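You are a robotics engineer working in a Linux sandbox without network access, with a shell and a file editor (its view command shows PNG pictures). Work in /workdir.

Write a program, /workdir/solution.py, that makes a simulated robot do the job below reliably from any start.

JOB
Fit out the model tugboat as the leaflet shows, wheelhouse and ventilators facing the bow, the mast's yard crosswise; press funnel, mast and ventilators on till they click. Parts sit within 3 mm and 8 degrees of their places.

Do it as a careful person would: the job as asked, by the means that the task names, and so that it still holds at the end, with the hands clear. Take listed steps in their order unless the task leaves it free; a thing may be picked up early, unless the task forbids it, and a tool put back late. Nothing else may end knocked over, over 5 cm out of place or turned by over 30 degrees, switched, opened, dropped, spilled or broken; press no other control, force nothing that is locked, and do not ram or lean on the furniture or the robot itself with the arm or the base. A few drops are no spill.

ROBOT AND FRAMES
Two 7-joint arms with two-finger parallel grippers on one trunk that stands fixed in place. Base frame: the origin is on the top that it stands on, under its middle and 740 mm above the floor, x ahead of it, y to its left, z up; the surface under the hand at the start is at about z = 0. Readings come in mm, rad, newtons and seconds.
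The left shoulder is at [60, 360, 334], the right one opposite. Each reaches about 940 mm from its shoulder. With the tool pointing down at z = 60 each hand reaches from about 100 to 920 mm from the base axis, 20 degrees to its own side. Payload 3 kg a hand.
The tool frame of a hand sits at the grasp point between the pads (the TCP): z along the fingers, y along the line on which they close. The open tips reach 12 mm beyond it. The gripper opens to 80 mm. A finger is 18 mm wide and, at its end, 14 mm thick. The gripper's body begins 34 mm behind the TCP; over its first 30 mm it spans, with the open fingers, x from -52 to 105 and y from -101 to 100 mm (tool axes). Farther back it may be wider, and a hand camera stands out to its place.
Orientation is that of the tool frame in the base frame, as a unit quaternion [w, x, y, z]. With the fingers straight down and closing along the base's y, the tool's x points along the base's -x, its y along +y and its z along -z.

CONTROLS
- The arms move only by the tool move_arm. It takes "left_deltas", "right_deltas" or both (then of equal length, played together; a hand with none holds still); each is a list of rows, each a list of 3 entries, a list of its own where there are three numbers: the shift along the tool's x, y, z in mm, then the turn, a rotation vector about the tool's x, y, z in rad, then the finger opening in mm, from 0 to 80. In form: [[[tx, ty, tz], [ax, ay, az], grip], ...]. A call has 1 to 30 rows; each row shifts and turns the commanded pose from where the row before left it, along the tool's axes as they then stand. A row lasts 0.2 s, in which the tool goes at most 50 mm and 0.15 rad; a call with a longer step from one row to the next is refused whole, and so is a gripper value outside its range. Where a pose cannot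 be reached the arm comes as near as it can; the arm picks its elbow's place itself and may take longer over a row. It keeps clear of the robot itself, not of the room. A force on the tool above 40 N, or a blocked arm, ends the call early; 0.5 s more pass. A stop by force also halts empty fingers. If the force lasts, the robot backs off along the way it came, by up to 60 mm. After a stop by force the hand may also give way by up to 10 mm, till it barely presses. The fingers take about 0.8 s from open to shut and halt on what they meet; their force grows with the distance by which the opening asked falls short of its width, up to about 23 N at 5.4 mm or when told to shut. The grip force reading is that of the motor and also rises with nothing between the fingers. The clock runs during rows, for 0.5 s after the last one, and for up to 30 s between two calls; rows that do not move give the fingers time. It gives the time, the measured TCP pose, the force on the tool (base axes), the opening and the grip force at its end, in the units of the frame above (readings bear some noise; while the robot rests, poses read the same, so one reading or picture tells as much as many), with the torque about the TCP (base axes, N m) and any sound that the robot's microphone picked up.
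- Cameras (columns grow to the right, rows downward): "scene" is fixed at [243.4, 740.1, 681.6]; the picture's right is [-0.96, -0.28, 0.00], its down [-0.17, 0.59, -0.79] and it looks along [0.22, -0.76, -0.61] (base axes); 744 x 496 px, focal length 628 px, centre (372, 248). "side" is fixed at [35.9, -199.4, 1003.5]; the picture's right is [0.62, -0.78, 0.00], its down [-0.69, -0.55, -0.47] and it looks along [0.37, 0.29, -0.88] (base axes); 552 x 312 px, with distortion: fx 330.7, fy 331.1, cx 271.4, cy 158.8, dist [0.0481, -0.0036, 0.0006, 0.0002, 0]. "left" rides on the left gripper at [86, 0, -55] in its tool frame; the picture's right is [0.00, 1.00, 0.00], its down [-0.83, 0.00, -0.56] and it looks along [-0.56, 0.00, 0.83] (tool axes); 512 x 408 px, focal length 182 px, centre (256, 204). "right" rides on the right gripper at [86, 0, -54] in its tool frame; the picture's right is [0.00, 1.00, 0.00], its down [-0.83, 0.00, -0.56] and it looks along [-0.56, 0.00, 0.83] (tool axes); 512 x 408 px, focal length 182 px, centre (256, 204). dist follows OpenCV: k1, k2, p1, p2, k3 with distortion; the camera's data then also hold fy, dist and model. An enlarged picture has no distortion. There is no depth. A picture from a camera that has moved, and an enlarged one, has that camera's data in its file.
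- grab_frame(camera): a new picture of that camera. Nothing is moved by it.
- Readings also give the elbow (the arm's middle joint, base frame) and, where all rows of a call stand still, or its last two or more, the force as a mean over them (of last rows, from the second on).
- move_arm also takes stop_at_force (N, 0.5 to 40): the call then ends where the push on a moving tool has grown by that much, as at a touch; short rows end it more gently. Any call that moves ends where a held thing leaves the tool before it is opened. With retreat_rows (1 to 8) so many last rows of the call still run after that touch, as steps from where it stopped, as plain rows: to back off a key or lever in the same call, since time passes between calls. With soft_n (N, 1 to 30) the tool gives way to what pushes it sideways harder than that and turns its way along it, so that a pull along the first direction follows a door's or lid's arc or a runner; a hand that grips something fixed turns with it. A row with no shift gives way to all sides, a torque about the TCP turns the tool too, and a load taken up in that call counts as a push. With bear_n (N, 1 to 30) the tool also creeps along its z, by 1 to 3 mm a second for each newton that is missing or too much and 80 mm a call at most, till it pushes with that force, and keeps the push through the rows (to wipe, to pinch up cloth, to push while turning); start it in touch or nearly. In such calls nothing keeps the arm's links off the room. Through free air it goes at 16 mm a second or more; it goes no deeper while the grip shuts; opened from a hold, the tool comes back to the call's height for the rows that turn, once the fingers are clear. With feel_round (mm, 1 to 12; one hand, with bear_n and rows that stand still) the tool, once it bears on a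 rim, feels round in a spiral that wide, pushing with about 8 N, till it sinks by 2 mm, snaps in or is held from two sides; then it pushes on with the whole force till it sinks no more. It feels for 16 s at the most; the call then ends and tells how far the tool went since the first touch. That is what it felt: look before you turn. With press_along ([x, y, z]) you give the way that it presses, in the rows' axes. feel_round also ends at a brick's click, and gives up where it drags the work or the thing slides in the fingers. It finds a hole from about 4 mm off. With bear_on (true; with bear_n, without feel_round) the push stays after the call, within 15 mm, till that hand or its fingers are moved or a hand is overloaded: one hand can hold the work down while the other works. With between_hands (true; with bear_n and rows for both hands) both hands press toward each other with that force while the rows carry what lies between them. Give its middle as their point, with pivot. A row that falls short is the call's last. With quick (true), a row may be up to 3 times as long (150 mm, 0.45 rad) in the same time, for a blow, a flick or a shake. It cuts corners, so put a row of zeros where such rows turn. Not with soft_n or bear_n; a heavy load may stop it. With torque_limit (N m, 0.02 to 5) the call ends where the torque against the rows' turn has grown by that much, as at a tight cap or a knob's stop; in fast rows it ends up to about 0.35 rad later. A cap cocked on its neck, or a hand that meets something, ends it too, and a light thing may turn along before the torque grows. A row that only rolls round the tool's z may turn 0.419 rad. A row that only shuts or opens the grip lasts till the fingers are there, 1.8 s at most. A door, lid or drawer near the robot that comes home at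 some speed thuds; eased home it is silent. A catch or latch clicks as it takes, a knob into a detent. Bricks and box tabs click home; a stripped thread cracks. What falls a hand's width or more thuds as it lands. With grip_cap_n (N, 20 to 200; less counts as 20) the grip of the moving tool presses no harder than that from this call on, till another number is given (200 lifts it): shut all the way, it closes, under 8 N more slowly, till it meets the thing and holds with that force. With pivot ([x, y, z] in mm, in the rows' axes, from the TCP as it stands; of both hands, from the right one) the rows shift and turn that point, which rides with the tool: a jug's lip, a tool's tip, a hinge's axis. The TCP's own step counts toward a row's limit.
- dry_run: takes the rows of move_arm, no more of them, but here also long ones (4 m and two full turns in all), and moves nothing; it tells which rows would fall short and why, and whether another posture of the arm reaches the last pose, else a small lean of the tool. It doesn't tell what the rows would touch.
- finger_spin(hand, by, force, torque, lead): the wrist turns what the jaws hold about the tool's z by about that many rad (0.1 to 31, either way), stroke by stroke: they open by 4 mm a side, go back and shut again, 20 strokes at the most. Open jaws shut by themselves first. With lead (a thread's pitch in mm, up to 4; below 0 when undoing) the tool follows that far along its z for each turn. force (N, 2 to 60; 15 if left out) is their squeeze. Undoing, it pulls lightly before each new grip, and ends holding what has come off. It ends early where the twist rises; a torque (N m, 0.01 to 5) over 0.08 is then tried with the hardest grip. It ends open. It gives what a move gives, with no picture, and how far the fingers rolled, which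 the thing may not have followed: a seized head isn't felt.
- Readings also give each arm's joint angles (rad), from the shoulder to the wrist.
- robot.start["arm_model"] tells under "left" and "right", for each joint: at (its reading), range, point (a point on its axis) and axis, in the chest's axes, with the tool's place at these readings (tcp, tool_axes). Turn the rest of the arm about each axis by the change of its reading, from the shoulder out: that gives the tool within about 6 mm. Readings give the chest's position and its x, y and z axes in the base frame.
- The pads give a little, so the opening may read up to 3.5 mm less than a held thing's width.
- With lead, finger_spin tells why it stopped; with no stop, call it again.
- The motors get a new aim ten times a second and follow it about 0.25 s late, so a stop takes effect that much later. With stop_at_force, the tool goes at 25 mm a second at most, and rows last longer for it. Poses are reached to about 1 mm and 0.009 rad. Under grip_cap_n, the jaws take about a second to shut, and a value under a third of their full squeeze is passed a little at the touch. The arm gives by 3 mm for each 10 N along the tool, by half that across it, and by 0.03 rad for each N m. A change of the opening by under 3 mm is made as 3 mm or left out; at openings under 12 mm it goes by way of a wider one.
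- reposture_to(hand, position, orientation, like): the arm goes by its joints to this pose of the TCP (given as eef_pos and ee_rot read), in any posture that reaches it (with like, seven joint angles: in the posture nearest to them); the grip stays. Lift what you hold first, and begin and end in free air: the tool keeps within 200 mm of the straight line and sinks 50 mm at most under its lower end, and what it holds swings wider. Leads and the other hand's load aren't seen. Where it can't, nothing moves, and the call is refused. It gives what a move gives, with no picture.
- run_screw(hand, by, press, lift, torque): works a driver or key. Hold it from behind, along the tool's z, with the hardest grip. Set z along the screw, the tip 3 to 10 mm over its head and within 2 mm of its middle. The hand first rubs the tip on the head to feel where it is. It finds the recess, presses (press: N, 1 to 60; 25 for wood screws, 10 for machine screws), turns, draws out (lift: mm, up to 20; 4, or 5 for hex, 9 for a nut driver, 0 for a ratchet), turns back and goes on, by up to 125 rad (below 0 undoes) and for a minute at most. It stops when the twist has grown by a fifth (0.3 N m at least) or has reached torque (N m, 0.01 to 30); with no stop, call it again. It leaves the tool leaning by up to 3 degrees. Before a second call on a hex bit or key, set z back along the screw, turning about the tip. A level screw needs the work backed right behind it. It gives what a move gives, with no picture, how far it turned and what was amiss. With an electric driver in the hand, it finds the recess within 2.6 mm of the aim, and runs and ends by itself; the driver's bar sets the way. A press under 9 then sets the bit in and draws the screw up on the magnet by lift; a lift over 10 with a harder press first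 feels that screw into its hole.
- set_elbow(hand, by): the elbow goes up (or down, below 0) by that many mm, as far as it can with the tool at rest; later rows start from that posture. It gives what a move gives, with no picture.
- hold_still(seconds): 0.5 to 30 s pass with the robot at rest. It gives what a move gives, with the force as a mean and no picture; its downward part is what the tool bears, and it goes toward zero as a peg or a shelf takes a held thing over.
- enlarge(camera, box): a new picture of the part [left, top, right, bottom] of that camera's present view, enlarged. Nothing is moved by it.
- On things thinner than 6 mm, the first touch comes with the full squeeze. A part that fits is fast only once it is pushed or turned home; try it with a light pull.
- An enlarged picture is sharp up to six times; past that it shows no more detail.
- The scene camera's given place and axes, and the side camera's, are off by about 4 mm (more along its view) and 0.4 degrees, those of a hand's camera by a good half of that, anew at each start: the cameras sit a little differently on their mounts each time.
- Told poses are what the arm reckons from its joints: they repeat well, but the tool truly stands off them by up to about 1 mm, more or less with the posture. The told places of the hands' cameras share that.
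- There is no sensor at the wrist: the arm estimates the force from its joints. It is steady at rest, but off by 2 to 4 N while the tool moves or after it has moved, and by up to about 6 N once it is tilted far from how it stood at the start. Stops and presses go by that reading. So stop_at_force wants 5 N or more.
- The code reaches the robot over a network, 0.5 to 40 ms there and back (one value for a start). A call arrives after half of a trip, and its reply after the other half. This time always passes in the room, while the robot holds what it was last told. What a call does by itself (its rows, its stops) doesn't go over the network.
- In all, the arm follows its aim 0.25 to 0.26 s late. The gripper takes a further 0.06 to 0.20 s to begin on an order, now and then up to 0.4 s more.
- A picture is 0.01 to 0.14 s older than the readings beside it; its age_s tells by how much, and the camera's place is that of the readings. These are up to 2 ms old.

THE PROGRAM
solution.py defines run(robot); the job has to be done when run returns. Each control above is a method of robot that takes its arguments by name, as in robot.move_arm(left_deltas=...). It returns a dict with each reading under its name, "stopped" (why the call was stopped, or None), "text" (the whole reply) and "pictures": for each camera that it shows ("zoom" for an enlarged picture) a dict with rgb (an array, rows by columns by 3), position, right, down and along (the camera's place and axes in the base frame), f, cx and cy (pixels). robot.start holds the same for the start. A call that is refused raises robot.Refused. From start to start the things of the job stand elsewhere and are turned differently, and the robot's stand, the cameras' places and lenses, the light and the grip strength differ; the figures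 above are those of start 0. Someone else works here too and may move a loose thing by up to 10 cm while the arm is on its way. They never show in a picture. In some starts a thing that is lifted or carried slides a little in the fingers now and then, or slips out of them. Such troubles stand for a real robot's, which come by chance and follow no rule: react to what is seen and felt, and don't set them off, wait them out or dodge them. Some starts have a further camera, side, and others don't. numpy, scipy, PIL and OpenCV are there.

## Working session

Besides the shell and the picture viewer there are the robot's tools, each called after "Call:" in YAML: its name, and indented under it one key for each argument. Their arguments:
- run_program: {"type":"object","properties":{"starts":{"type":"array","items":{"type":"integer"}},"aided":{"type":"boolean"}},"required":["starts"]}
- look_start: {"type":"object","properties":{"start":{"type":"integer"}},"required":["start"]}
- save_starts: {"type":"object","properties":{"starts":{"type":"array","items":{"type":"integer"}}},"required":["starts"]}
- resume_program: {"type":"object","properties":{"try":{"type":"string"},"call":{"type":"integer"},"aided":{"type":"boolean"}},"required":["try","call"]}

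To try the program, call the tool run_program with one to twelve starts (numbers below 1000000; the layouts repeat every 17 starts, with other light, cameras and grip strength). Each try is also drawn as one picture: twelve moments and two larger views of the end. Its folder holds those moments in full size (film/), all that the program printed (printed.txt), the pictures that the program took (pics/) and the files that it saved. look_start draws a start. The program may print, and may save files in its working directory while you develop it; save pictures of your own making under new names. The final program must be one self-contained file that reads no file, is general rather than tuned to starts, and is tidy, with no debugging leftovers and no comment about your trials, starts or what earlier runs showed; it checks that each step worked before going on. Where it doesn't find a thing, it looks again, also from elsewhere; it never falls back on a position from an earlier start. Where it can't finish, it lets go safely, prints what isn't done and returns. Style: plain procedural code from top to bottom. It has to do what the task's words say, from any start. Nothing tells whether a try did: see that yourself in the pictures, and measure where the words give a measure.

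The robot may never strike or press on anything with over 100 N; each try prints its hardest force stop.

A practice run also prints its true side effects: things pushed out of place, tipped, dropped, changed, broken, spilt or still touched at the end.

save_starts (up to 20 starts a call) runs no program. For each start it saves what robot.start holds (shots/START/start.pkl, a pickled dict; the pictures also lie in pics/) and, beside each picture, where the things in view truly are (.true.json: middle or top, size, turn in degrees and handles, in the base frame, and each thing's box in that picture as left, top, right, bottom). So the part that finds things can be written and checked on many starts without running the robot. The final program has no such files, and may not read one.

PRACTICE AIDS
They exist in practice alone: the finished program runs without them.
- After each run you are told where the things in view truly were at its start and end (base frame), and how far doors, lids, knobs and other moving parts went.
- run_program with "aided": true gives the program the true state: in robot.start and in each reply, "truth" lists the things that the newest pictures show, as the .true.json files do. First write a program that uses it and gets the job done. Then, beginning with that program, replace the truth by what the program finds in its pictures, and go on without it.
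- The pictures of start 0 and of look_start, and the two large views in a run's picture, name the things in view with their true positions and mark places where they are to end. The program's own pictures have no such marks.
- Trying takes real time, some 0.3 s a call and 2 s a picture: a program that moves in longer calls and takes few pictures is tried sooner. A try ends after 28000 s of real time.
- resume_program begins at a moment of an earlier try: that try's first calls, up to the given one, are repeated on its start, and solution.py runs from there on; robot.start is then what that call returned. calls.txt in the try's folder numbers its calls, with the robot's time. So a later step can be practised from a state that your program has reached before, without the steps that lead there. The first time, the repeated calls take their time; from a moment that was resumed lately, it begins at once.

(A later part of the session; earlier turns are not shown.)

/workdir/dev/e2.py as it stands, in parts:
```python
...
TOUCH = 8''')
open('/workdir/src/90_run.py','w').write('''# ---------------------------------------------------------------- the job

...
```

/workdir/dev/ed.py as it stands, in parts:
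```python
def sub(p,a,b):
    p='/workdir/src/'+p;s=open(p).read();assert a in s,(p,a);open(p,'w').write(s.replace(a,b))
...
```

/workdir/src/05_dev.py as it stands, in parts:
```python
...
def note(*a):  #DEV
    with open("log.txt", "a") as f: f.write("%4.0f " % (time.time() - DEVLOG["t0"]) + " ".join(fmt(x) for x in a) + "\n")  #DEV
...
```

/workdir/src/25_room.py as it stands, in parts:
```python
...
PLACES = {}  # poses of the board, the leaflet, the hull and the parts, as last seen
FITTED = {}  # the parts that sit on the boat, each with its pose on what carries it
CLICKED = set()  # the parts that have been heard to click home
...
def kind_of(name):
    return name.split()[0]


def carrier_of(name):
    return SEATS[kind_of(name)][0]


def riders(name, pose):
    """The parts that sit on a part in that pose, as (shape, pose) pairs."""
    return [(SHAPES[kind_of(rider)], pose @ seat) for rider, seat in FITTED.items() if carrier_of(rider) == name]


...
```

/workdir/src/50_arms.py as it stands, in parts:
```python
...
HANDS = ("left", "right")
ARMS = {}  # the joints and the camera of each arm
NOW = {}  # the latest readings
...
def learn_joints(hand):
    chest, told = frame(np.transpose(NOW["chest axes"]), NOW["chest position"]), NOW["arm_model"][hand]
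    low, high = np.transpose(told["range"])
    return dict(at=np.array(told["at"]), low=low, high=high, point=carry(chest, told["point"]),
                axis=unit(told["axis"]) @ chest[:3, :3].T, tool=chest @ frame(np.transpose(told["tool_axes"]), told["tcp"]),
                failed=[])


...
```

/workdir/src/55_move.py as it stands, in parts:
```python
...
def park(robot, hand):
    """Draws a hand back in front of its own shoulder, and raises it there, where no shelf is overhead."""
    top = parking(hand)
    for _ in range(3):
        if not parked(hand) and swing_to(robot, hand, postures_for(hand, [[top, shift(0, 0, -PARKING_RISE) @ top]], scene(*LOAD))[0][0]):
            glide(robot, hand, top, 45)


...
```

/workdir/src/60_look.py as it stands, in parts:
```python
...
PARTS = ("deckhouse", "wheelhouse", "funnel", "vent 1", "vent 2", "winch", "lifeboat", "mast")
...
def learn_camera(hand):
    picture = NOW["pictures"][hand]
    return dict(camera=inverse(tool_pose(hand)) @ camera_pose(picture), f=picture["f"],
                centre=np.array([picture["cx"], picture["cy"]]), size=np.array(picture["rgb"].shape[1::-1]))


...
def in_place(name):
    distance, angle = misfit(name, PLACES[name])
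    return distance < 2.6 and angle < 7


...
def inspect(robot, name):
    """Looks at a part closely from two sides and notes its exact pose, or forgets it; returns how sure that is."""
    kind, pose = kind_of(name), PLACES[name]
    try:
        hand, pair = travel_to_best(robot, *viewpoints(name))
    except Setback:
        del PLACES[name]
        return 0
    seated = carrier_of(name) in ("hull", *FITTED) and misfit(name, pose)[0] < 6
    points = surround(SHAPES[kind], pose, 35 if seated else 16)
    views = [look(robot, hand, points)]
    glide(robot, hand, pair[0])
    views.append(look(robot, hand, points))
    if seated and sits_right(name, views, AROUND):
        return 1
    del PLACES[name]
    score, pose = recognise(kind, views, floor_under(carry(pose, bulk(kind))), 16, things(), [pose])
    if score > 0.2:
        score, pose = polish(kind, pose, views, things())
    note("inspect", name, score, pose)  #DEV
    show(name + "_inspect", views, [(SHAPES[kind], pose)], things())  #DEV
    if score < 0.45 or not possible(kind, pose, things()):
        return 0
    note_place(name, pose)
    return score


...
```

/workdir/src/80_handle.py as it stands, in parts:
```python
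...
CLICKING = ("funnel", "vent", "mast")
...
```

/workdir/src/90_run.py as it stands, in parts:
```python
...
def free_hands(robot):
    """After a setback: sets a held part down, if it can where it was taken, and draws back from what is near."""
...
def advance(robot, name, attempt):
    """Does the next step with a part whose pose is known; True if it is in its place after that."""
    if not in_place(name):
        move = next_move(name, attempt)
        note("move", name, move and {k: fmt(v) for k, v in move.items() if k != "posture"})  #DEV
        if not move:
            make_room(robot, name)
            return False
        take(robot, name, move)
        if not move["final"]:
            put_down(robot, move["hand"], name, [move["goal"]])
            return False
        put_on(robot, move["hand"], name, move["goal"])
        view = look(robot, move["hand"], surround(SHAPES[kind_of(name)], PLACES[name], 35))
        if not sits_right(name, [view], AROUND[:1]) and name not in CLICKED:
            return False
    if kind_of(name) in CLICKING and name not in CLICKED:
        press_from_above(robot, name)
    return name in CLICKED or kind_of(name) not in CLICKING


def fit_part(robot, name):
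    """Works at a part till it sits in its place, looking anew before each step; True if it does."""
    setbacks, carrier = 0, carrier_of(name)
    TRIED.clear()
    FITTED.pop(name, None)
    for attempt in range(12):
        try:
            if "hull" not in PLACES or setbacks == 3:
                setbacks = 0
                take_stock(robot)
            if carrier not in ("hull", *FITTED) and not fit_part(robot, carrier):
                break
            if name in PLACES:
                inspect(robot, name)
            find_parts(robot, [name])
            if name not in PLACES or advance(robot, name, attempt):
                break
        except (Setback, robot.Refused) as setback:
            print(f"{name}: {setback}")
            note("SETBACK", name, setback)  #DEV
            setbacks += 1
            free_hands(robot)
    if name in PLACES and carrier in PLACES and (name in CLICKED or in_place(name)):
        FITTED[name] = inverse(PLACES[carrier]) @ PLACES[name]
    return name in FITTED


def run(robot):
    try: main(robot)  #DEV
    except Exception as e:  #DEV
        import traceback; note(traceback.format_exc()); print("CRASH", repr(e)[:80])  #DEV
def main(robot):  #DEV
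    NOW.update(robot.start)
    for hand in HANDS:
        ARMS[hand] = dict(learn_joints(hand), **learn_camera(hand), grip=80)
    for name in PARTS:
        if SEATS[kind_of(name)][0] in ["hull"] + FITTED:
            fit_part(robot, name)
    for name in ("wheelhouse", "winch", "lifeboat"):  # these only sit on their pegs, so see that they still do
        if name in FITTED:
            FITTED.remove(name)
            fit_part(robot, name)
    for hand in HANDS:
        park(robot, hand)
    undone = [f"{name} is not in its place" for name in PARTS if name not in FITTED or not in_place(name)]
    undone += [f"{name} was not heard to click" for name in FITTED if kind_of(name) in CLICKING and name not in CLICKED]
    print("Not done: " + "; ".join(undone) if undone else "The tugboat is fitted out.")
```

```bash
cd /workdir/dev; cat ed.py; cat sm.sh; cat lg.sh; python3 - <<'E'
from ed import *
f='/workdir/src/90_run.py'
s=open(f).read()
i=s.index('def run(robot):')
s=s[:i]+'''def run(robot):
    try: main(robot)  #DEV
    except Exception as e:  #DEV
        import traceback; note(traceback.format_exc()); print("CRASH", repr(e)[:80])  #DEV
def main(robot):  #DEV
    NOW.update(robot.start)
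    for hand in HANDS:
        ARMS[hand] = dict(learn_joints(hand), **learn_camera(hand), grip=80)
    for name in PARTS:
        if supported(name):
            fit_part(robot, name)
    for name in PARTS:  # what does not click only sits on its pegs, so see that it still does
        if name in FITTED and kind_of(name) not in CLICKING:
            fit_part(robot, name)
    for hand in HANDS:
        with suppress(Setback, robot.Refused):
            park(robot, hand)
    undone = [f"{name} is not in its place" for name in PARTS if not (name in FITTED and supported(name) and in_place(name))]
    undone += [f"{name} was not heard to click" for name in FITTED if kind_of(name) in CLICKING and name not in CLICKED]
    print("Not done: " + "; ".join(undone) if undone else "The tugboat is fitted out.")
'''
s=s.replace('''            if carrier not in ("hull", *FITTED) and not fit_part(robot, carrier):''','''            if not supported(name) and not fit_part(robot, carrier):''')
s=s.replace('''            setbacks += 1
            free_hands(robot)
    if name in PLACES and carrier in PLACES and (name in CLICKED or in_place(name)):''','''            setbacks += 1
            with suppress(Setback, robot.Refused):
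                free_hands(robot)
    if name in PLACES and supported(name) and (name in CLICKED or in_place(name)):''')
s=s.replace('''    if not in_place(name):
        move = next_move''','''    if name not in CLICKED and not in_place(name):
        move = next_move''')
open(f,'w').write(s)
sub('/workdir/src/25_room.py','''def riders(name, pose):''','''def supported(name):
    """Whether what a part goes on is ready for it."""
    return carrier_of(name) in PLACES and carrier_of(name) in ("hull", *FITTED)


def riders(name, pose):''')
sub('/workdir/src/60_look.py','''seated = carrier_of(name) in ("hull", *FITTED) and misfit''','''seated = supported(name) and misfit''')
E
grep -n "FITTED" /workdir/src/*.py
```

```text
def sub(p,a,b):
    p='/workdir/src/'+p;s=open(p).read();assert a in s,(p,a);open(p,'w').write(s.replace(a,b))
def cut(p,a,b,new):
    p='/workdir/src/'+p;s=open(p).read();i=s.index(a);j=s.index(b,i+1) if b else len(s);open(p,'w').write(s[:i]+new+s[j:])
#!/bin/bash
# sm.sh runprefix : compact summary of anomalies
for d in /workdir/runs/$1_start*; do echo "== $(basename $d) $(tail -1 $d/log.txt | awk '{print $1}')s: moves $(grep -c ' move ' $d/log.txt) surveys $(grep -c ' leaflet ' $d/log.txt) noway $(grep -c 'no way' $d/log.txt) pushes $(grep -c ' push ' $d/log.txt) feel $(grep -c 'feel_round' $d/log.txt) bumps $(grep ' ! ' $d/log.txt | grep -c "stop_at_force': 15")";
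grep "SETBACK\|passed its limit\|blocked\|Traceback" $d/log.txt | sed "s/row [0-9]* ([a-z]* hand): //; s/(the readings.*after//; s/F \[.*\] g/g/" | cut -c1-150 | head -${N:-6}; done
#!/bin/bash
# lg.sh rundir [from-pattern]
grep -v '^ *[0-9]* ~' /workdir/runs/$1/log.txt | grep -v '^  File\|^    [a-z^]' | sed -n "/${2:-move}/,\$p" | grep -v "home_in\|grasp off" | grep -v "${X:-in hand\| carrier [dha]\| near \|before tak}" | sed "s/'grasp.*'width'/w/; s/'goal.*'hand'//; s/'opening'/o/; s/'//g; s/row [0-9]* ([a-z]* hand): //; s/the force on the tool changed.*/touch/" | cut -c1-${W:-150}
/workdir/src/25_room.py:6:FITTED = {}  # the parts that sit on the boat, each with its pose on what carries it
/workdir/src/25_room.py:26:    return [(SHAPES[kind_of(rider)], pose @ seat) for rider, seat in FITTED.items() if carrier_of(rider) == name]
/workdir/src/25_room.py:31:    without += ("board", "leaflet", *(name for name in FITTED if carrier_of(name) in LOAD))
/workdir/src/25_room.py:38:    for rider, seat in FITTED.items():
/workdir/src/25_room.py:45:    note_place("hull", pose @ inverse(FITTED.get(name, np.eye(4))))
/workdir/src/40_find.py:192:    surfaces = [("deckhouse", (65, 26), 26)] * ("deckhouse" in FITTED) + [("hull", (161, 48), 0), ("board", BOARD_HALF, BOARD_HEIGHT)]
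/workdir/src/60_look.py:200:    seated = carrier_of(name) in ("hull", *FITTED) and misfit(name, pose)[0] < 6
/workdir/src/80_handle.py:130:        FITTED.pop(carrier_of(name), None)
/workdir/src/90_run.py:21:    loose = [name for name in PARTS if name not in FITTED]
/workdir/src/90_run.py:31:    for other in [other for other in PARTS if other in PLACES and other not in (name, *FITTED)]:
/workdir/src/90_run.py:65:    FITTED.pop(name, None)
/workdir/src/90_run.py:85:        FITTED[name] = inverse(PLACES[carrier]) @ PLACES[name]
/workdir/src/90_run.py:86:    return name in FITTED
/workdir/src/90_run.py:101:        if name in FITTED and kind_of(name) not in CLICKING:
/workdir/src/90_run.py:106:    undone = [f"{name} is not in its place" for name in PARTS if not (name in FITTED and supported(name) and in_place(name))]
/workdir/src/90_run.py:107:    undone += [f"{name} was not heard to click" for name in FITTED if kind_of(name) in CLICKING and name not in CLICKED]Traceback (most recent call last):
  File "<stdin>", line 37, in <module>
  File "/workdir/dev/ed.py", line 2, in sub
    p='/workdir/src/'+p;s=open(p).read();assert a in s,(p,a);open(p,'w').write(s.replace(a,b))
                          ~~~~^^^
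FileNotFoundError: [Errno 2] No such file or directory: '/workdir/src//workdir/src/25_room.py'
```

```bash
cd /workdir/dev; python3 - <<'E'
from ed import *
sub('25_room.py','''def riders(name, pose):''','''def supported(name):
    """Whether what a part goes on is ready for it."""
    return carrier_of(name) in PLACES and carrier_of(name) in ("hull", *FITTED)


def riders(name, pose):''')
sub('60_look.py','''seated = carrier_of(name) in ("hull", *FITTED) and misfit''','''seated = supported(name) and misfit''')
sub('90_run.py','''        if supported(name):
            fit_part(robot, name)
''','''        fit_part(robot, name)
''')
E
cd ..; ./build.sh; cat dev/lib.py | head -30; cat dev/mock.py | head -80
```

```text
1880 solution.py
import sys,glob,pickle,os
sys.path.insert(0,'/workdir/dev')
from grid import tile
for f in sorted(glob.glob('/workdir/src/[0-8]*.py')): exec(compile(open(f).read(),f,'exec'))
def mkview(z,hands=(),corr=None):
    cam=frame(np.array([z['right'],z['down'],z['along']]).T,z['position'])
    u,_,vt=np.linalg.svd(cam[:3,:3]);cam[:3,:3]=u@vt
    if corr is not None: cam=cam@corr
    return dict(image=cv2.GaussianBlur(z['rgb'].astype(np.float32),(0,0),1.0),rgb=z['rgb'],to_camera=inverse(cam),eye=cam[:3,3],f=z['f'],centre=np.array([z['cx'],z['cy']])-0.5,hands=list(hands))
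def hands_of(p,R,gap): return [(solid(hand_pieces(gap)[:9]),frame(R,p))]
def draw(view,items,scale=1,others=(),crop=None):
    im=np.clip(255*(view['rgb'][:,:,::-1]/255.*1.15)**0.8,0,255).astype(np.uint8)
    im=cv2.resize(im,None,fx=scale,fy=scale,interpolation=cv2.INTER_CUBIC)
    for shape,pose in items:
        ch=facing_edges(shape,carry(inverse(pose),view['eye']))
        ch=ch[in_sight(shape,pose,view,shape['edge'][ch],list(others))]
        for u,v in project(view,carry(pose,shape['edge'][ch]))[0]:
            cv2.circle(im,(int(((u+.5)*scale-.5)*16),int(((v+.5)*scale-.5)*16)),12,(255,0,255),-1,cv2.LINE_AA,4)
    return im

def quatR(q): return Rotation.from_quat(list(q[1:])+[q[0]]).as_matrix()
def survey(s): return pickle.load(open(glob.glob(f'/workdir/runs/00[78]_start{s}/survey.pkl')[0],'rb'))
KIND={'deckhouse':'deckhouse','wheelhouse':'wheelhouse','towing winch':'winch','lifeboat':'lifeboat','funnel':'funnel','cowl ventilator':'vent','mast':'mast'}
def truth(s):
    import json
    T={}
    for f in glob.glob(f'/workdir/shots/{s}/pics/*.true.json'):
        for t in json.load(open(f))['things']: T[t['name'],tuple(t['centre'])]=t
    for t in survey(s)[2]:
        if not any(n==t['name'] and np.linalg.norm(np.subtract(c,t['centre']))<4 for n,c in T): T[t['name'],tuple(t['centre'])]=t
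from plan_t import *
os.chdir('/tmp')
class Mock:
    class Refused(Exception): pass
    def __init__(s): s.t=0;s.n=0;s.low=99
    def reply(s,hand,q,gap=None):
        T=forward(hand,q[None])[0][0];s.n+=1
        r={hand+'_joint angles':q,hand+'_eef_pos':T[:3,3],hand+'_ee_rot':np.roll(Rotation.from_matrix(T[:3,:3]).as_quat(),1),'stopped':None,'time':s.t,'text':''}
        if gap is not None: r[hand+'_finger_gap']=gap
        return r
    def reposture_to(s,hand,position,orientation,like): s.t+=1.6;return s.reply(hand,np.array(like))
    def move_arm(s,left_deltas=None,right_deltas=None,**k):
        hand='left' if left_deltas else 'right';T=tool_pose(hand);q=posture_of(hand)
        for a,b,g in left_deltas or right_deltas:
            assert np.linalg.norm(a)<=50 and np.linalg.norm(b)<=.15
            T=T@frame(Rotation.from_rotvec(b).as_matrix(),a);Q,ok=solve(hand,T[None],q[None],8);q=Q[0];s.t+=.2
            if not ok[0]: print('short',hand,T[:3,3].round())
        s.t+=.5
        return s.reply(hand,q,g if g else 20)
def tour(s):
    setup(s);P=dict(PLACES);PLACES.clear();R=Mock();t=time.time();out=[]
    for h in HANDS: ARMS[h]['grip']=80
    try:
        for hand,side in zip(HANDS,SIDES):
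            travel_to_best(R,[[shift(340,60*side,335)@turn(Y,10)@DOWN]],0,[hand]);PLACES.update(board=P['board'],hull=P['hull'])
        for y in (-270,-90,270,90):
            place=carry(PLACES['board'],(0,y,0));travel_to_best(R,[[shift(place[0]+42,place[1],310)@turn(Y,20)@DOWN]],0)
        PLACES.update(P)
        for n in sorted((n for n in PARTS if n in PLACES),key=lambda n:PLACES[n][1,3]):
            h,pair=travel_to_best(R,*viewpoints(n));glide(R,h,pair[0]);out.append(h[0])
    except Setback as e: out.append(str(e))
    return f'{s} {"".join(out)} calls {R.n} t {R.t:.0f} cpu {time.time()-t:.0f}'
if __name__=='__main__':
    for r in Pool(2).imap(tour,[int(a) for a in sys.argv[1:]] or range(17)): print(r,flush=True)
```

```bash
cd /workdir; cat > dev/lint.py <<'E'
import ast,builtins,symtable,sys
src=open('/workdir/solution.py').read()
top=symtable.symtable(src,'s','exec');G={s.get_name() for s in top.get_symbols() if s.is_assigned() or s.is_imported() or s.is_namespace()}
used=set()
def walk(t):
    for s in t.get_symbols():
        if s.is_referenced() and (s.is_global() or t is top):
            used.add(s.get_name())
            if s.get_name() not in G and not hasattr(builtins,s.get_name()): print('undefined',s.get_name(),'in',t.get_name())
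        if t is not top and s.is_local() and not s.is_referenced() and s.get_name() not in('_','.0') and not any(s.get_name() in [x.get_name() for x in c.get_symbols()] for c in desc(t)): print('unused local',s.get_name(),'in',t.get_name())
    for c in t.get_children(): walk(c)
def desc(t):
    for c in t.get_children():
        yield c; yield from desc(c)
walk(top);print('unused',G-used)
tree=ast.parse(src);F={n.name:n for n in tree.body if isinstance(n,ast.FunctionDef)}
for n in ast.walk(tree):
    if isinstance(n,ast.Call) and isinstance(n.func,ast.Name) and n.func.id in F and not any(isinstance(a,ast.Starred) for a in n.args):
        a=F[n.func.id].args;k=len(n.args)+len([w for w in n.keywords if w.arg in [x.arg for x in a.args]])
        if k<len(a.args)-len(a.defaults) or (len(n.args)>len(a.args) and not a.vararg): print('arity',n.func.id,n.lineno)
E
python3 dev/lint.py; export OMP_NUM_THREADS=1 OPENBLAS_NUM_THREADS=1; cd dev; timeout 300 python3 plan_t.py 1 7
```

```text
unused local ys in box
unused local zs in box
unused local inward in box
unused local around in lathe
unused local index in model
unused local length in model
unused local i in model
unused local span in hull_pieces
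unused local gap in finger_pieces
unused local finger in finger_pieces
unused local name in riders
unused local pose in riders
unused local without in things
unused local radius in columns
unused local sweep in hand_body
unused local others in fit
unused local pose in refit
unused local radius in polish
unused local top in polish
unused local tools in link_balls
unused local places in link_balls
unused local axes in link_balls
unused local surroundings in lifted
unused local margin in surround
unused local corners in surround
unused local hand in overview
unused local half in overview
unused local robot in survey
unused local offset in survey
unused local tilt in survey
unused local pose in misfit
unused local seat in sits_right
unused local others in sits_right
unused local carrier in seats
unused local turns in seats
unused local second in stands
unused local rest in stands
unused local middle in grasps
unused local axes in grasps
unused local grasp in best_opening
unused local width in best_opening
unused local slack in plan
unused local attempt in find_in_hand
unused local goal in can_glide
unused local slack in carry_over
unused local surroundings in carry_over
unused local last in reach_with_tips
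unused {'run', 'resting'}
1: de r3; wh l1; fu l2; ve r1> l3; ve l2; wi r2; li l1; ma l1> l3
7: de r1; wh r1; fu r1; ve r3; ve r3; wi l4> l1; li l3; ma l2> r3
```

Call:
run_program:
  starts: [1,6,7,10,11,13]
  aided: true

```text
start 1: the program ran to its end; ended at 1730 s after 1198 calls; force stops 0; side effects: none; picture: runs/022_start1/film.png
truly, at the start (base frame, mm): deckhouse middle [307.0, 91.0, 27.0], turned -91.0 degrees; wheelhouse middle [198.0, 46.0, 30.0], turned 132.0 degrees; towing winch middle [508.0, -227.0, 20.0], turned 76.0 degrees; lifeboat middle [258.0, -167.0, 23.0], turned 30.0 degrees; funnel middle [334.0, 312.0, 23.0], turned -35.0 degrees; cowl ventilator middle [302.0, 215.0, 16.0], turned -140.0 degrees; cowl ventilator middle [437.0, 305.0, 16.0], turned -165.0 degrees; mast middle [395.0, -195.0, 14.0], turned 30.0 degrees; tugboat leaflet middle [619.0, 54.0, 133.0], turned -87.0 degrees; tugboat hull middle [410.0, 41.0, 47.0], turned -90.0 degrees; green project board middle [355.0, 41.0, 9.0], turned -90.0 degrees
truly, at the end (base frame, mm): deckhouse middle [410.0, 51.0, 93.0], turned -90.0 degrees; wheelhouse middle [411.0, 94.0, 126.0], turned -89.0 degrees; towing winch middle [410.0, -39.0, 90.0], turned -90.0 degrees; lifeboat middle [411.0, -81.0, 89.0], turned -90.0 degrees; funnel middle [410.0, 43.0, 135.0], turned -64.0 degrees; cowl ventilator middle [425.0, 3.0, 120.0], turned -90.0 degrees; cowl ventilator middle [395.0, 3.0, 120.0], turned -90.0 degrees; mast middle [410.0, 147.0, 135.0], turned 90.0 degrees
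vent 1: it has left the fingers
vent 1: it does not go on
winch: it has left the fingers
winch: it has slid too far in the fingers
winch: it has left the fingers
The tugboat is fitted out.

start 6: the program ran to its end; ended at 1272 s after 836 calls; force stops 0; side effects: none; picture: runs/022_start6/film.png
truly, at the start (base frame, mm): deckhouse middle [247.0, 72.0, 27.0], turned -179.0 degrees; wheelhouse middle [312.0, -71.0, 34.0], turned 83.0 degrees; towing winch middle [243.0, -233.0, 24.0], turned 111.0 degrees; lifeboat middle [197.0, -171.0, 10.0], turned 172.0 degrees; funnel middle [314.0, 173.0, 23.0], turned -52.0 degrees; cowl ventilator middle [517.0, 293.0, 7.0], turned -113.0 degrees; cowl ventilator middle [279.0, 276.0, 12.0], turned 90.0 degrees; mast middle [474.0, -268.0, 13.0], turned -97.0 degrees; tugboat leaflet middle [624.0, 6.0, 133.0], turned -91.0 degrees; tugboat hull middle [410.0, -9.0, 47.0], turned -90.0 degrees; green project board middle [355.0, -9.0, 9.0], turned -90.0 degrees
truly, at the end (base frame, mm): deckhouse middle [409.0, 6.0, 93.0], turned -90.0 degrees; wheelhouse middle [409.0, 49.0, 126.0], turned -91.0 degrees; towing winch middle [409.0, -84.0, 90.0], turned -90.0 degrees; lifeboat middle [59.0, -51.0, 14.0], turned 19.0 degrees; funnel middle [409.0, -2.0, 135.0], turned -72.0 degrees; cowl ventilator middle [424.0, -43.0, 120.0], turned -97.0 degrees; cowl ventilator middle [394.0, -42.0, 120.0], turned -91.0 degrees; mast middle [410.0, 102.0, 135.0], turned 89.0 degrees
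vent 2: it has slid too far in the fingers
vent 2: it does not go on
lifeboat: it has left the fingers
Not done: vent 2 is not in its place; lifeboat is not in its place

start 7: the program ran to its end; ended at 879 s after 656 calls; force stops 0; side effects: none; picture: runs/022_start7/film.png
truly, at the start (base frame, mm): deckhouse middle [205.0, -16.0, 25.0], turned 164.0 degrees; wheelhouse middle [475.0, -397.0, 31.0], turned -55.0 degrees; towing winch middle [204.0, -228.0, 21.0], turned 131.0 degrees; lifeboat middle [369.0, -399.0, 18.0], turned 36.0 degrees; funnel middle [512.0, 241.0, 14.0], turned -107.0 degrees; cowl ventilator middle [264.0, 86.0, 16.0], turned -71.0 degrees; cowl ventilator middle [233.0, 122.0, 16.0], turned 172.0 degrees; mast middle [328.0, -280.0, 14.0], turned -51.0 degrees; tugboat leaflet middle [614.0, -97.0, 133.0], turned -89.0 degrees; tugboat hull middle [410.0, -109.0, 47.0], turned -90.0 degrees; green project board middle [355.0, -109.0, 9.0], turned -90.0 degrees
truly, at the end (base frame, mm): deckhouse middle [410.0, -99.0, 93.0], turned -90.0 degrees; wheelhouse middle [410.0, -56.0, 126.0], turned -90.0 degrees; towing winch middle [410.0, -189.0, 90.0], turned 90.0 degrees; lifeboat middle [410.0, -231.0, 89.0], turned -90.0 degrees; funnel middle [410.0, -107.0, 135.0], turned -126.0 degrees; cowl ventilator middle [395.0, -147.0, 120.0], turned -90.0 degrees; cowl ventilator middle [425.0, -147.0, 120.0], turned -90.0 degrees; mast middle [410.0, -3.0, 135.0], turned 90.0 degrees
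The tugboat is fitted out.

start 10: the program ran to its end; ended at 3666 s after 2527 calls; force stops 0; side effects: none; picture: runs/022_start10/film.png
truly, at the start (base frame, mm): deckhouse middle [258.0, 117.0, 27.0], turned -51.0 degrees; wheelhouse middle [298.0, -89.0, 34.0], turned 109.0 degrees; towing winch middle [534.0, -255.0, 11.0], turned 23.0 degrees; lifeboat middle [256.0, -188.0, 23.0], turned -97.0 degrees; funnel middle [407.0, 220.0, 23.0], turned -66.0 degrees; cowl ventilator middle [473.0, 242.0, 16.0], turned -5.0 degrees; cowl ventilator middle [303.0, 256.0, 16.0], turned 123.0 degrees; mast middle [210.0, -99.0, 11.0], turned 177.0 degrees; tugboat leaflet middle [619.0, 33.0, 133.0], turned -87.0 degrees; tugboat hull middle [410.0, -9.0, 47.0], turned -90.0 degrees; green project board middle [355.0, -9.0, 9.0], turned -90.0 degrees
truly, at the end (base frame, mm): deckhouse middle [410.0, 1.0, 93.0], turned -90.0 degrees; wheelhouse middle [410.0, 44.0, 126.0], turned -90.0 degrees; towing winch middle [259.0, 65.0, 20.0], turned -119.0 degrees; lifeboat middle [410.0, -132.0, 89.0], turned -90.0 degrees; funnel middle [410.0, -7.0, 135.0], turned -88.0 degrees; cowl ventilator middle [640.0, 327.0, 7.0], turned 121.0 degrees; cowl ventilator middle [395.0, -48.0, 120.0], turned -90.0 degrees; mast middle [410.0, 96.0, 135.0], turned 90.0 degrees
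vent 1: it has left the fingers
vent 2: it has left the fingers
winch: it does not go on
winch: it does not go on
winch: it does not go on
winch: it does not go on
winch: it is no longer there
winch: it does not go on
winch: it has left the fingers
winch: it has left the fingers
winch: it does not go on
winch: it does not go on
Not done: vent 1 is not in its place; winch is not in its place

start 11: the program ran to its end; ended at 3154 s after 1951 calls; force stops 0; side effects: none; picture: runs/022_start11/film.png
truly, at the start (base frame, mm): deckhouse middle [245.0, 50.0, 27.0], turned 162.0 degrees; wheelhouse middle [328.0, 217.0, 34.0], turned 94.0 degrees; towing winch middle [239.0, -239.0, 24.0], turned -39.0 degrees; lifeboat middle [287.0, -125.0, 23.0], turned 109.0 degrees; funnel middle [254.0, 158.0, 23.0], turned -80.0 degrees; cowl ventilator middle [460.0, 273.0, 12.0], turned 117.0 degrees; cowl ventilator middle [200.0, 193.0, 11.0], turned -180.0 degrees; mast middle [201.0, -154.0, 10.0], turned -168.0 degrees; tugboat leaflet middle [615.0, -15.0, 133.0], turned -89.0 degrees; tugboat hull middle [410.0, -9.0, 47.0], turned -90.0 degrees
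truly, at the end (base frame, mm): deckhouse middle [410.0, 1.0, 93.0], turned -90.0 degrees; wheelhouse middle [410.0, 45.0, 126.0], turned -90.0 degrees; towing winch middle [411.0, -89.0, 90.0], turned -91.0 degrees; lifeboat middle [410.0, -131.0, 89.0], turned -90.0 degrees; funnel middle [411.0, -7.0, 135.0], turned -65.0 degrees; cowl ventilator middle [426.0, -47.0, 120.0], turned -89.0 degrees; cowl ventilator middle [396.0, -47.0, 120.0], turned -89.0 degrees; mast middle [201.0, -154.0, 10.0], turned -168.0 degrees
vent 1: the fingers met something
vent 1: no arm gets there
vent 1: the fingers met something
vent 1: the fingers met something
vent 1: the fingers met something
vent 1: the fingers met something
vent 1: no arm gets there
vent 1: no arm gets there
vent 1: it has slid too far in the fingers
winch: it is no longer there
winch: the fingers met something
Not done: deckhouse is not in its place; wheelhouse is not in its place; funnel is not in its place; vent 1 is not in its place; vent 2 is not in its place; mast is not in its place

start 13: the program ran to its end; ended at 1250 s after 830 calls; force stops 0; side effects: none; picture: runs/022_start13/film.png
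truly, at the start (base frame, mm): deckhouse middle [373.0, 248.0, 27.0], turned 156.0 degrees; wheelhouse middle [315.0, -258.0, 34.0], turned -27.0 degrees; towing winch middle [328.0, -102.0, 24.0], turned 97.0 degrees; lifeboat middle [261.0, -250.0, 23.0], turned 172.0 degrees; funnel middle [264.0, 259.0, 23.0], turned -118.0 degrees; cowl ventilator middle [205.0, 77.0, 11.0], turned 119.0 degrees; cowl ventilator middle [221.0, 255.0, 16.0], turned 113.0 degrees; mast middle [209.0, -177.0, 11.0], turned 175.0 degrees; tugboat leaflet middle [619.0, -16.0, 133.0], turned -91.0 degrees; tugboat hull middle [410.0, -9.0, 47.0], turned -90.0 degrees; green project board middle [355.0, -9.0, 9.0], turned -90.0 degrees
truly, at the end (base frame, mm): deckhouse middle [410.0, 1.0, 93.0], turned -90.0 degrees; wheelhouse middle [410.0, 44.0, 126.0], turned -90.0 degrees; towing winch middle [410.0, -89.0, 90.0], turned -90.0 degrees; lifeboat middle [410.0, -131.0, 89.0], turned -90.0 degrees; funnel middle [410.0, -7.0, 135.0], turned -69.0 degrees; cowl ventilator middle [66.0, 3.0, 7.0], turned -74.0 degrees; cowl ventilator middle [425.0, -47.0, 120.0], turned -90.0 degrees; mast middle [410.0, 97.0, 135.0], turned 90.0 degrees
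vent 2: it has left the fingers
winch: it is no longer there
Not done: vent 2 is not in its place
```

```bash
cd /workdir/dev; N=3 ./sm.sh 022; cat slips.py; python3 slips.py 022_start{1,6,7,10,11,13} 2>&1 | cut -c1-220 | tail -30
```

```text
== 022_start1 2376s: moves 20 surveys 5 noway 0 pushes 2 feel 0 bumps 1
 583 SETBACK vent 1 it has left the fingers
 934 SETBACK vent 1 it does not go on
1218 SETBACK winch it has left the fingers
== 022_start10 5371s: moves 22 surveys 17 noway 0 pushes 0 feel 0 bumps 0
 540 SETBACK vent 1 it has left the fingers
 935 SETBACK vent 2 it has left the fingers
1651 SETBACK winch it does not go on
== 022_start11 4862s: moves 18 surveys 17 noway 0 pushes 0 feel 0 bumps 0
 945 SETBACK vent 1 the fingers met something
1005 SETBACK vent 1 no arm gets there
1074 SETBACK vent 1 the fingers met something
== 022_start13 1838s: moves 12 surveys 4 noway 0 pushes 0 feel 1 bumps 0
1019 SETBACK vent 2 it has left the fingers
1425 SETBACK winch it is no longer there
== 022_start6 1940s: moves 11 surveys 4 noway 1 pushes 0 feel 1 bumps 0
 815 SETBACK vent 2 it has slid too far in the fingers
1157 SETBACK vent 2 it does not go on
1561 SETBACK lifeboat it has left the fingers
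== 022_start7 1292s: moves 10 surveys 1 noway 0 pushes 0 feel 0 bumps 0
import re,sys,glob
for pre in sys.argv[1:]:
  for d in sorted(glob.glob('../runs/%s_start*'%pre)):
    try: L=open(d+'/log.txt').read().splitlines()
    except: continue
    t0=name=None;n=0;out=[]
    for i,l in enumerate(L):
        if 'grasp off' in l: t0=None;n+=1
        m=re.search(r' (mov|rep) . t([\d.]+) \[([-\d. ]+)\|',l)
        if ' move ' in l: name=l.split(' move ')[1].split('{')[0]
        if m and t0 is None: t0=float(m[2])
        if m and 'left the tool' in l: out.append('%s+%.1fs@%s'%(name,float(m[2])-t0,m[3]))
    print(d[8:],n,'takes',out)
```

```bash
cd /workdir/dev; python3 slips.py 020 021 022 | cut -c1-260; for r in 022_start13 022_start6 022_start10; do echo == $r; grep -B7 "left the tool" ../runs/$r/log.txt | cut -c1-170 | grep -v "home_in" | head -20; done
```

```text
020_start12 14 takes ['mast +5.3s@162.2 -94.9 198.1']
020_start2 12 takes []
020_start3 11 takes []
020_start4 12 takes []
020_start5 10 takes []
020_start9 9 takes []
021_start0 8 takes []
021_start1 12 takes ['vent 2 +6.1s@258.1 140.7 122.3', 'vent 2 +3.5s@200.4 169.2 106.0']
021_start6 34 takes ['vent 2 +7.4s@264.4 2.5 153.8', 'lifeboat +7.9s@236.1 -59.9 152.5']
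021_start7 15 takes ['vent 2 +7.3s@279.4 -59.2 239.8', 'winch +9.3s@284.8 10.1 162.0']
021_start8 9 takes []
021_start9 11 takes []
022_start1 18 takes ['vent 1 +8.2s@250.6 107.6 118.7', 'winch +6.1s@495.4 -174.6 215.6', 'winch +12.0s@232.4 60.0 83.7']
022_start10 21 takes ['vent 1 +3.7s@477.6 241.0 114.7', 'vent 2 +2.2s@301.2 259.8 85.3', 'winch +1.9s@265.4 67.2 76.6', 'winch +4.6s@265.2 68.2 113.4']
022_start11 11 takes []
022_start13 11 takes ['vent 2 +6.6s@169.3 35.8 185.3']
022_start6 11 takes ['lifeboat +7.8s@204.1 -30.5 177.3']
022_start7 10 takes []
== 022_start13
1005 ~ mov r t640.8 [208.8 71.0 22.2|84.4 154.5 -3.3] F [1.9 0.7 0.4] g 27.10 {'stop_at_force': 8}  
1005 grasp off [-0.1 0.1 -0.2|0.1 -0.1 0.0]
1007 ~ mov r t642.4 [208.7 71.2 22.2|84.5 154.7 -3.0] F [ 0.8  0.3 -0.3] g 12.00   
1010 ~ mov r t644.5 [208.1 71.6 81.9|84.5 154.7 -3.2] F [ 1.1  1.7 -1.4] g 12.00   
1011 in hand vent 2 0.87 0.82 [-0.4 -0.1 -0.6|-0.2 1.0 -0.4] [-10.9 0.1 7.7|-119.2 0.8 -134.4]
1013 ~ mov r t645.7 [207.9 71.5 111.7|84.4 154.8 -3.0] F [ 0.5  0.  -1.4] g 12.00   
1016 ~ rep r t647.2 [173.4 47.9 119.2|-29.9 -165.6 17.0] F [ 0.9  0.8 -0.8] g 12.00   
1019 ! rep r t649.0 [169.3 35.8 185.3|25.6 -158.3 10.3] F [ 0.2  1.2 -1.2] g 0.00  stopped (right hand): the held thing left the tool; the commanded pose is now the measu
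== 022_start6
1547 grasp off [-0.5 0.2 0.7|-0.1 0.1 -0.1]
1550 ~ mov l t988.9 [185.6 -169.9 19.9|11.3 165.0 -1.5] F [ 1.1 -0.2 -1.9] g 57.80   
1552 ~ mov l t991.0 [185.6 -169.1 80.7|11.3 165.0 -1.5] F [ 0.8 -0.6 -3.3] g 57.80   
1553 in hand lifeboat 0.80 0.99 [0.3 0.1 -0.1|1.1 0.1 0.8] [-20.8 0.1 17.5|1.5 114.2 -0.6]
1555 ~ mov l t992.2 [185.7 -169.8 95.2|11.3 165.0 -1.5] F [ 1.9  1.6 -2.1] g 57.80   
1556 ~ rep l t993.8 [213.3 -90.4 128.2|23.6 -171.3 -2.1] F [ 0.  -1.3 -2.6] g 57.80   
1558 ~ rep l t995.4 [199.5 -47.5 172.1|44.8 -140.6 9.7] F [ 0.2  1.1 -4.2] g 57.80   
1560 ! rep l t996.7 [204.1 -30.5 177.3|55.7 -125.9 20.3] F [ 1.9  1.6 -2.9] g 9.10  stopped (left hand): the held thing left the tool; the commanded pose is now the measu
== 022_start10
 528 ~ mov r t352.3 [465.4 243.2 50.4|7.5 154.6 -2.2] F [0.9 1.  0.3] g 27.40 {'stop_at_force': 10}  
 531 ~ mov r t355.8 [477.5 241.6 24.2|7.5 154.7 -2.1] F [ 0.3  1.9 -1.1] g 27.40 {'stop_at_force': 8}  
 531 grasp off [-0.1 -0.4 0.8|0.2 0.1 0.2]
 533 ~ mov r t357.2 [477.5 241.5 25.0|6.7 154.8 -1.9] F [ 0.6  1.4 -0.9] g 11.80   
 536 ~ mov r t359.3 [477.3 241.0 84.3|6.8 154.8 -2.1] F [-0.5  0.3 -1.8] g 11.80   
 537 in hand vent 1 0.75 1.10 [1.1 0.1 0.0|0.9 -0.4 -0.1] [-9.0 -0.1 13.6|-151.8 -1.3 -95.7]
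 540 ! mov r t360.9 [477.6 241.0 114.7|6.7 154.8 -1.9] F [ 0.   0.8 -0.3] g 0.00  row 2 (right hand): the held thing left the tool; the commanded pose is now the measured
--
 926 near vent 2 0.88 [0.2 -0.0 -0.3|-0.0 0.4 -0.0]
 927 ~ mov r t656.1 [307.8 248.9 50.2|-145.4 77.9 32.8] F [0.6 1.5 1.6] g 27.00 {'stop_at_force': 10}  
 927 ~ mov r t656.9 [307.5 249.8 50.1|-145.7 77.0 32.4] F [0.3 0.7 0.2] g 27.00 {'stop_at_force': 10}  
 929 ~ mov r t660.2 [299.9 260.0 24.5|-145.3 77.7 32.8] F [-0.3  1.4  1.9] g 27.00 {'stop_at_force': 8}  
 929 grasp off [-0.6 0.6 0.8|0.1 -0.1 0.0]
 932 ~ mov r t661.8 [300.6 259.7 24.9|-145.6 77.6 32.8] F [-1.3  1.9  1.2] g 11.80   
 935 ! mov r t664.0 [301.2 259.8 85.3|-145.6 77.6 32.8] F [ 0.4  0.8 -1.3] g 0.00  row 8 (right hand): the held thing left the tool; the commanded pose is now the measure
--
3948 ~ mov r t2653.4 [250.5 58.9 47.1|-156.4 -37.5 -54.6] F [-1.6  1.4  0.8] g 41.90 {'stop_at_force': 10}  
3948 ~ mov r t2654.2 [249.4 60.1 46.1|-156.1 -37.6 -54.3] F [-1.2  1.4  1.5] g 41.90 {'stop_at_force': 10}  
3949 ~ mov r t2654.9 [250.4 59.2 46.2|-156.1 -37.8 -54.3] F [-1.4  1.6  1.3] g 41.90 {'stop_at_force': 10}  
3952 ~ mov r t2658.2 [265.8 68.1 25.4|-156.4 -37.1 -54.3] F [-1.6  0.9  1.1] g 41.90 {'stop_at_force': 8}  
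```

```bash
cd /workdir/dev; W=170 ./lg.sh 022_start11 "move vent 1" | grep -v "^ *[0-9]* leaflet" | cut -c1-170 | awk 'NR<=95'
```

```text
 915 move vent 1 {cost: 3.59, w: 13, o: 27, : left, final: True}
 944 ! mov l t535.7 [460.4 271.9 24.0|67.3 133.0 -19.6] F [-1.1 -0.9  2.6] g 27.20 {stop_at_force: 8} touch
 945 SETBACK vent 1 the fingers met something
 966 inspect vent 1 0.67 [469.9 258.4 18.6|-109.9 58.9 83.7]
 967 move vent 1 {cost: 5.49, w: 13, o: 27, : left, final: True}
 998 ! mov l t588.7 [464.2 268.9 22.3|68.0 134.1 -28.8] F [-0.5 -0.6  2.6] g 27.20 {stop_at_force: 8} touch
1005 SETBACK vent 1 no arm gets there
1046 inspect vent 1 0.65 [469.5 260.2 17.9|-109.4 56.5 83.9]
1047 move vent 1 {cost: 7.53, w: 13, o: 27, : left, final: True}
1074 ! mov l t657.8 [463.3 272.5 22.2|67.2 134.3 -28.9] F [-1.3  0.   1.6] g 27.00 {stop_at_force: 8} touch
1074 SETBACK vent 1 the fingers met something
1084 mount left [ 87.    -0.98 -53.9 ] 0.36
1085 board [359.25   1.72   0.  ] -0.00 hull 306.64 [408.9   -1.97  76.  ] 0.00 0.53
1096 mount right [ 90.98   1.01 -54.65] 0.51
1097 board [354.63  -9.34   0.  ] 0.00 hull 320.17 [407.    -9.23  76.  ] -0.01 0.52
1133 inspect lifeboat 0.66 [290.2 -123.9 4.8|0.1 0.0 -71.0]
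1179 inspect winch 0.55 [239.1 -237.5 2.3|-0.0 -0.3 -39.3]
1192 inspect winch 0.27 [412.6 84.6 80.4|-6.0 -7.0 179.0]
1203 inspect winch 0.25 [396.3 80.7 80.8|0.3 -5.0 0.1]
1216 inspect mast 0.54 [182.2 -98.4 7.3|64.7 60.7 -38.9]
1328 inspect vent 1 0.51 [470.4 259.9 18.1|-109.3 57.6 83.8]
1347 inspect vent 1 0.25 [377.6 22.7 131.1|-55.0 103.5 75.2]
1358 inspect vent 1 0.35 [419.0 -62.6 113.8|-81.3 -22.1 -20.5]
1368 inspect vent 1 0.01 [554.6 429.6 6.4|83.6 -14.2 0.1]
1414 inspect vent 2 0.30 [379.1 73.4 123.1|82.3 -19.9 20.6]
1424 inspect vent 2 0.37 [419.1 -62.8 113.7|-81.0 -22.0 -20.0]
1432 inspect vent 2 0.01 [555.9 410.9 9.3|-82.3 -44.9 32.3]
1447 inspect vent 2 0.32 [433.1 -3.0 101.9|4.2 -0.6 162.7]
1530 inspect vent 2 0.28 [425.1 -23.8 114.3|70.6 66.3 -65.0]
1552 inspect vent 2 0.34 [215.4 188.8 15.6|68.2 -82.8 -80.5]
1559 inspect vent 2 0.70 [181.2 197.5 6.2|11.4 70.8 -8.2]
1567 inspect vent 1 0.68 [469.9 260.0 17.3|-108.4 57.6 86.1]
1568 move vent 1 {cost: 9.15, w: 13, o: 18, : left, final: True}
1593 ! mov l t1027.2 [462.5 273.6 22.7|67.1 133.0 -28.6] F [ 0.7 -0.2  1.8] g 17.80 {stop_at_force: 8} touch
1593 SETBACK vent 1 the fingers met something
1613 inspect vent 1 0.67 [470.0 260.1 17.1|-108.8 54.5 85.0]
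1613 move vent 1 {cost: 11.37, w: 13, o: 18, : left, final: True}
1642 ! mov l t1080.5 [462.5 273.8 22.3|66.4 133.5 -29.9] F [ 0.7 -1.1  0.9] g 17.50 {stop_at_force: 8} touch
1642 SETBACK vent 1 the fingers met something
1666 inspect vent 1 0.68 [469.9 260.0 17.4|-108.7 56.3 84.9]
1667 move vent 1 {cost: 13.28, w: 13, o: 18, : left, final: True}
1695 ! mov l t1135.3 [461.9 274.0 22.2|67.1 133.8 -29.5] F [ 0.5 -1.2  3.2] g 17.80 {stop_at_force: 8} touch
1696 SETBACK vent 1 the fingers met something
1706 mount left [ 87.    -0.98 -53.9 ] 0.34
1707 board [358.97   2.01   0.  ] -0.00 hull 308.70 [408.05  -5.72  76.  ] 0.01 0.50
1719 mount right [ 90.99   1.01 -54.65] 0.52
1720 board [354.31  -9.21   0.  ] 0.00 hull 319.41 [406.69  -9.29  76.  ] -0.01 0.52
1759 inspect lifeboat 0.65 [290.0 -124.0 4.9|-0.0 -0.1 -71.0]
1804 inspect winch 0.54 [239.2 -237.5 1.7|0.1 -0.1 -39.3]
1811 inspect winch 0.57 [239.2 -237.6 2.3|-0.0 -0.1 -39.3]
1829 inspect mast 0.31 [183.1 -98.5 7.6|70.8 53.9 -29.7]
1917 inspect vent 1 0.51 [470.4 259.9 18.1|-109.3 57.3 83.7]
1962 inspect vent 1 0.27 [426.7 -59.7 109.4|-60.0 1.4 0.3]
1975 inspect vent 1 0.29 [381.2 22.8 127.1|-22.4 122.2 100.0]
1992 inspect vent 1 0.02 [531.2 487.1 6.4|83.0 33.3 53.8]
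2052 inspect vent 2 0.29 [430.4 -58.6 109.5|74.6 -44.0 -88.2]
2070 inspect vent 2 0.31 [382.3 68.9 124.5|85.3 6.9 -8.1]
2079 inspect vent 2 0.02 [559.1 486.2 0.5|3.2 -3.6 65.3]
2097 inspect vent 2 0.72 [181.3 197.5 6.2|11.3 70.9 -8.3]
2200 inspect mast 0.33 [183.4 -95.7 4.7|64.5 58.2 -38.1]
2299 inspect mast 0.31 [183.3 -99.0 7.4|66.9 58.9 -36.3]
2312 inspect mast 0.25 [388.0 160.6 91.1|66.7 59.2 -68.0]
2333 inspect vent 1 0.67 [469.8 260.1 17.2|-108.9 54.9 85.1]
2334 move vent 1 {cost: 15.59, w: 13, o: 27, : left, final: True}
2360 ! mov l t1601.1 [462.4 274.5 21.9|66.8 133.8 -31.4] F [-0.9  0.5  2.3] g 27.00 {stop_at_force: 8} touch
2368 SETBACK vent 1 no arm gets there
2418 inspect vent 1 0.67 [468.4 262.7 16.8|-107.5 56.3 85.6]
2419 move vent 1 {cost: 16.87, w: 13, o: 21, : left, final: True}
2476 ! mov l t1669.1 [462.2 274.8 22.2|67.5 134.0 -29.7] F [ 0.8 -0.9  2.2] g 21.00 {stop_at_force: 8} touch
2491 SETBACK vent 1 no arm gets there
2548 ! mov l t1694.5 [251.0 -4.2 31.5|-46.9 146.3 -35.4] F [-1.7 -1.4  3.4] g 12.00 {stop_at_force: 6} touch
2584 inspect vent 1 0.79 [267.3 -5.6 17.0|117.8 17.9 -118.2]
2586 move vent 1 {cost: 4.88, w: 18, o: 23, : right, final: True}
2626 SETBACK vent 1 it has slid too far in the fingers
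2650 ! mov r t1746.7 [239.4 -14.4 22.3|22.7 -177.1 2.0] F [-0.5  2.2 -0.7] g 16.00 {stop_at_force: 6} touch
2685 mount left [ 87.    -0.98 -53.9 ] 0.34
2686 board [358.99  -9.86   0.  ] -0.00 hull 306.91 [408.99  -1.76  76.  ] 0.01 0.54
2711 mount right [ 91.34   0.99 -54.9 ] 0.51
2712 board [353.94  -9.5    0.  ] 0.00 hull 317.52 [406.62  -9.58  76.  ] -0.01 0.53
2773 inspect lifeboat 0.65 [290.2 -123.9 4.9|0.0 -0.1 -71.0]
2821 inspect winch 0.55 [239.1 -237.5 2.2|-0.0 -0.3 -39.5]
2835 inspect winch 0.34 [427.6 -171.9 36.1|-119.7 119.1 21.6]
2846 inspect winch 0.24 [439.8 81.5 110.5|1.3 -103.0 -5.1]
2855 inspect winch 0.23 [389.9 -75.5 87.8|6.4 89.8 2.5]
2864 inspect mast 0.51 [181.7 -98.3 7.3|65.6 61.1 -38.9]
2956 inspect vent 1 0.79 [265.9 -6.0 17.1|117.9 17.7 -118.2]
2992 inspect vent 2 0.29 [384.9 64.7 114.2|83.6 3.1 -7.8]
3006 inspect vent 2 0.01 [549.2 429.9 6.5|87.0 -4.4 12.7]
3021 inspect vent 2 0.36 [427.3 -66.7 109.1|-71.3 6.7 5.7]
3030 inspect vent 2 0.35 [427.1 -66.2 109.1|-73.2 6.6 5.7]
3106 inspect vent 2 0.27 [424.7 -24.2 116.0|72.5 62.6 -62.7]
3121 inspect vent 2 0.72 [181.1 197.4 6.2|11.2 70.8 -8.4]
3128 inspect vent 1 0.77 [266.0 -6.2 17.0|117.9 17.7 -118.3]
3130 move vent 1 {cost: 6.90, w: 18, o: 23, : right, final: True}
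3178 down [ 0.19  0.08 -0.1 ]
```

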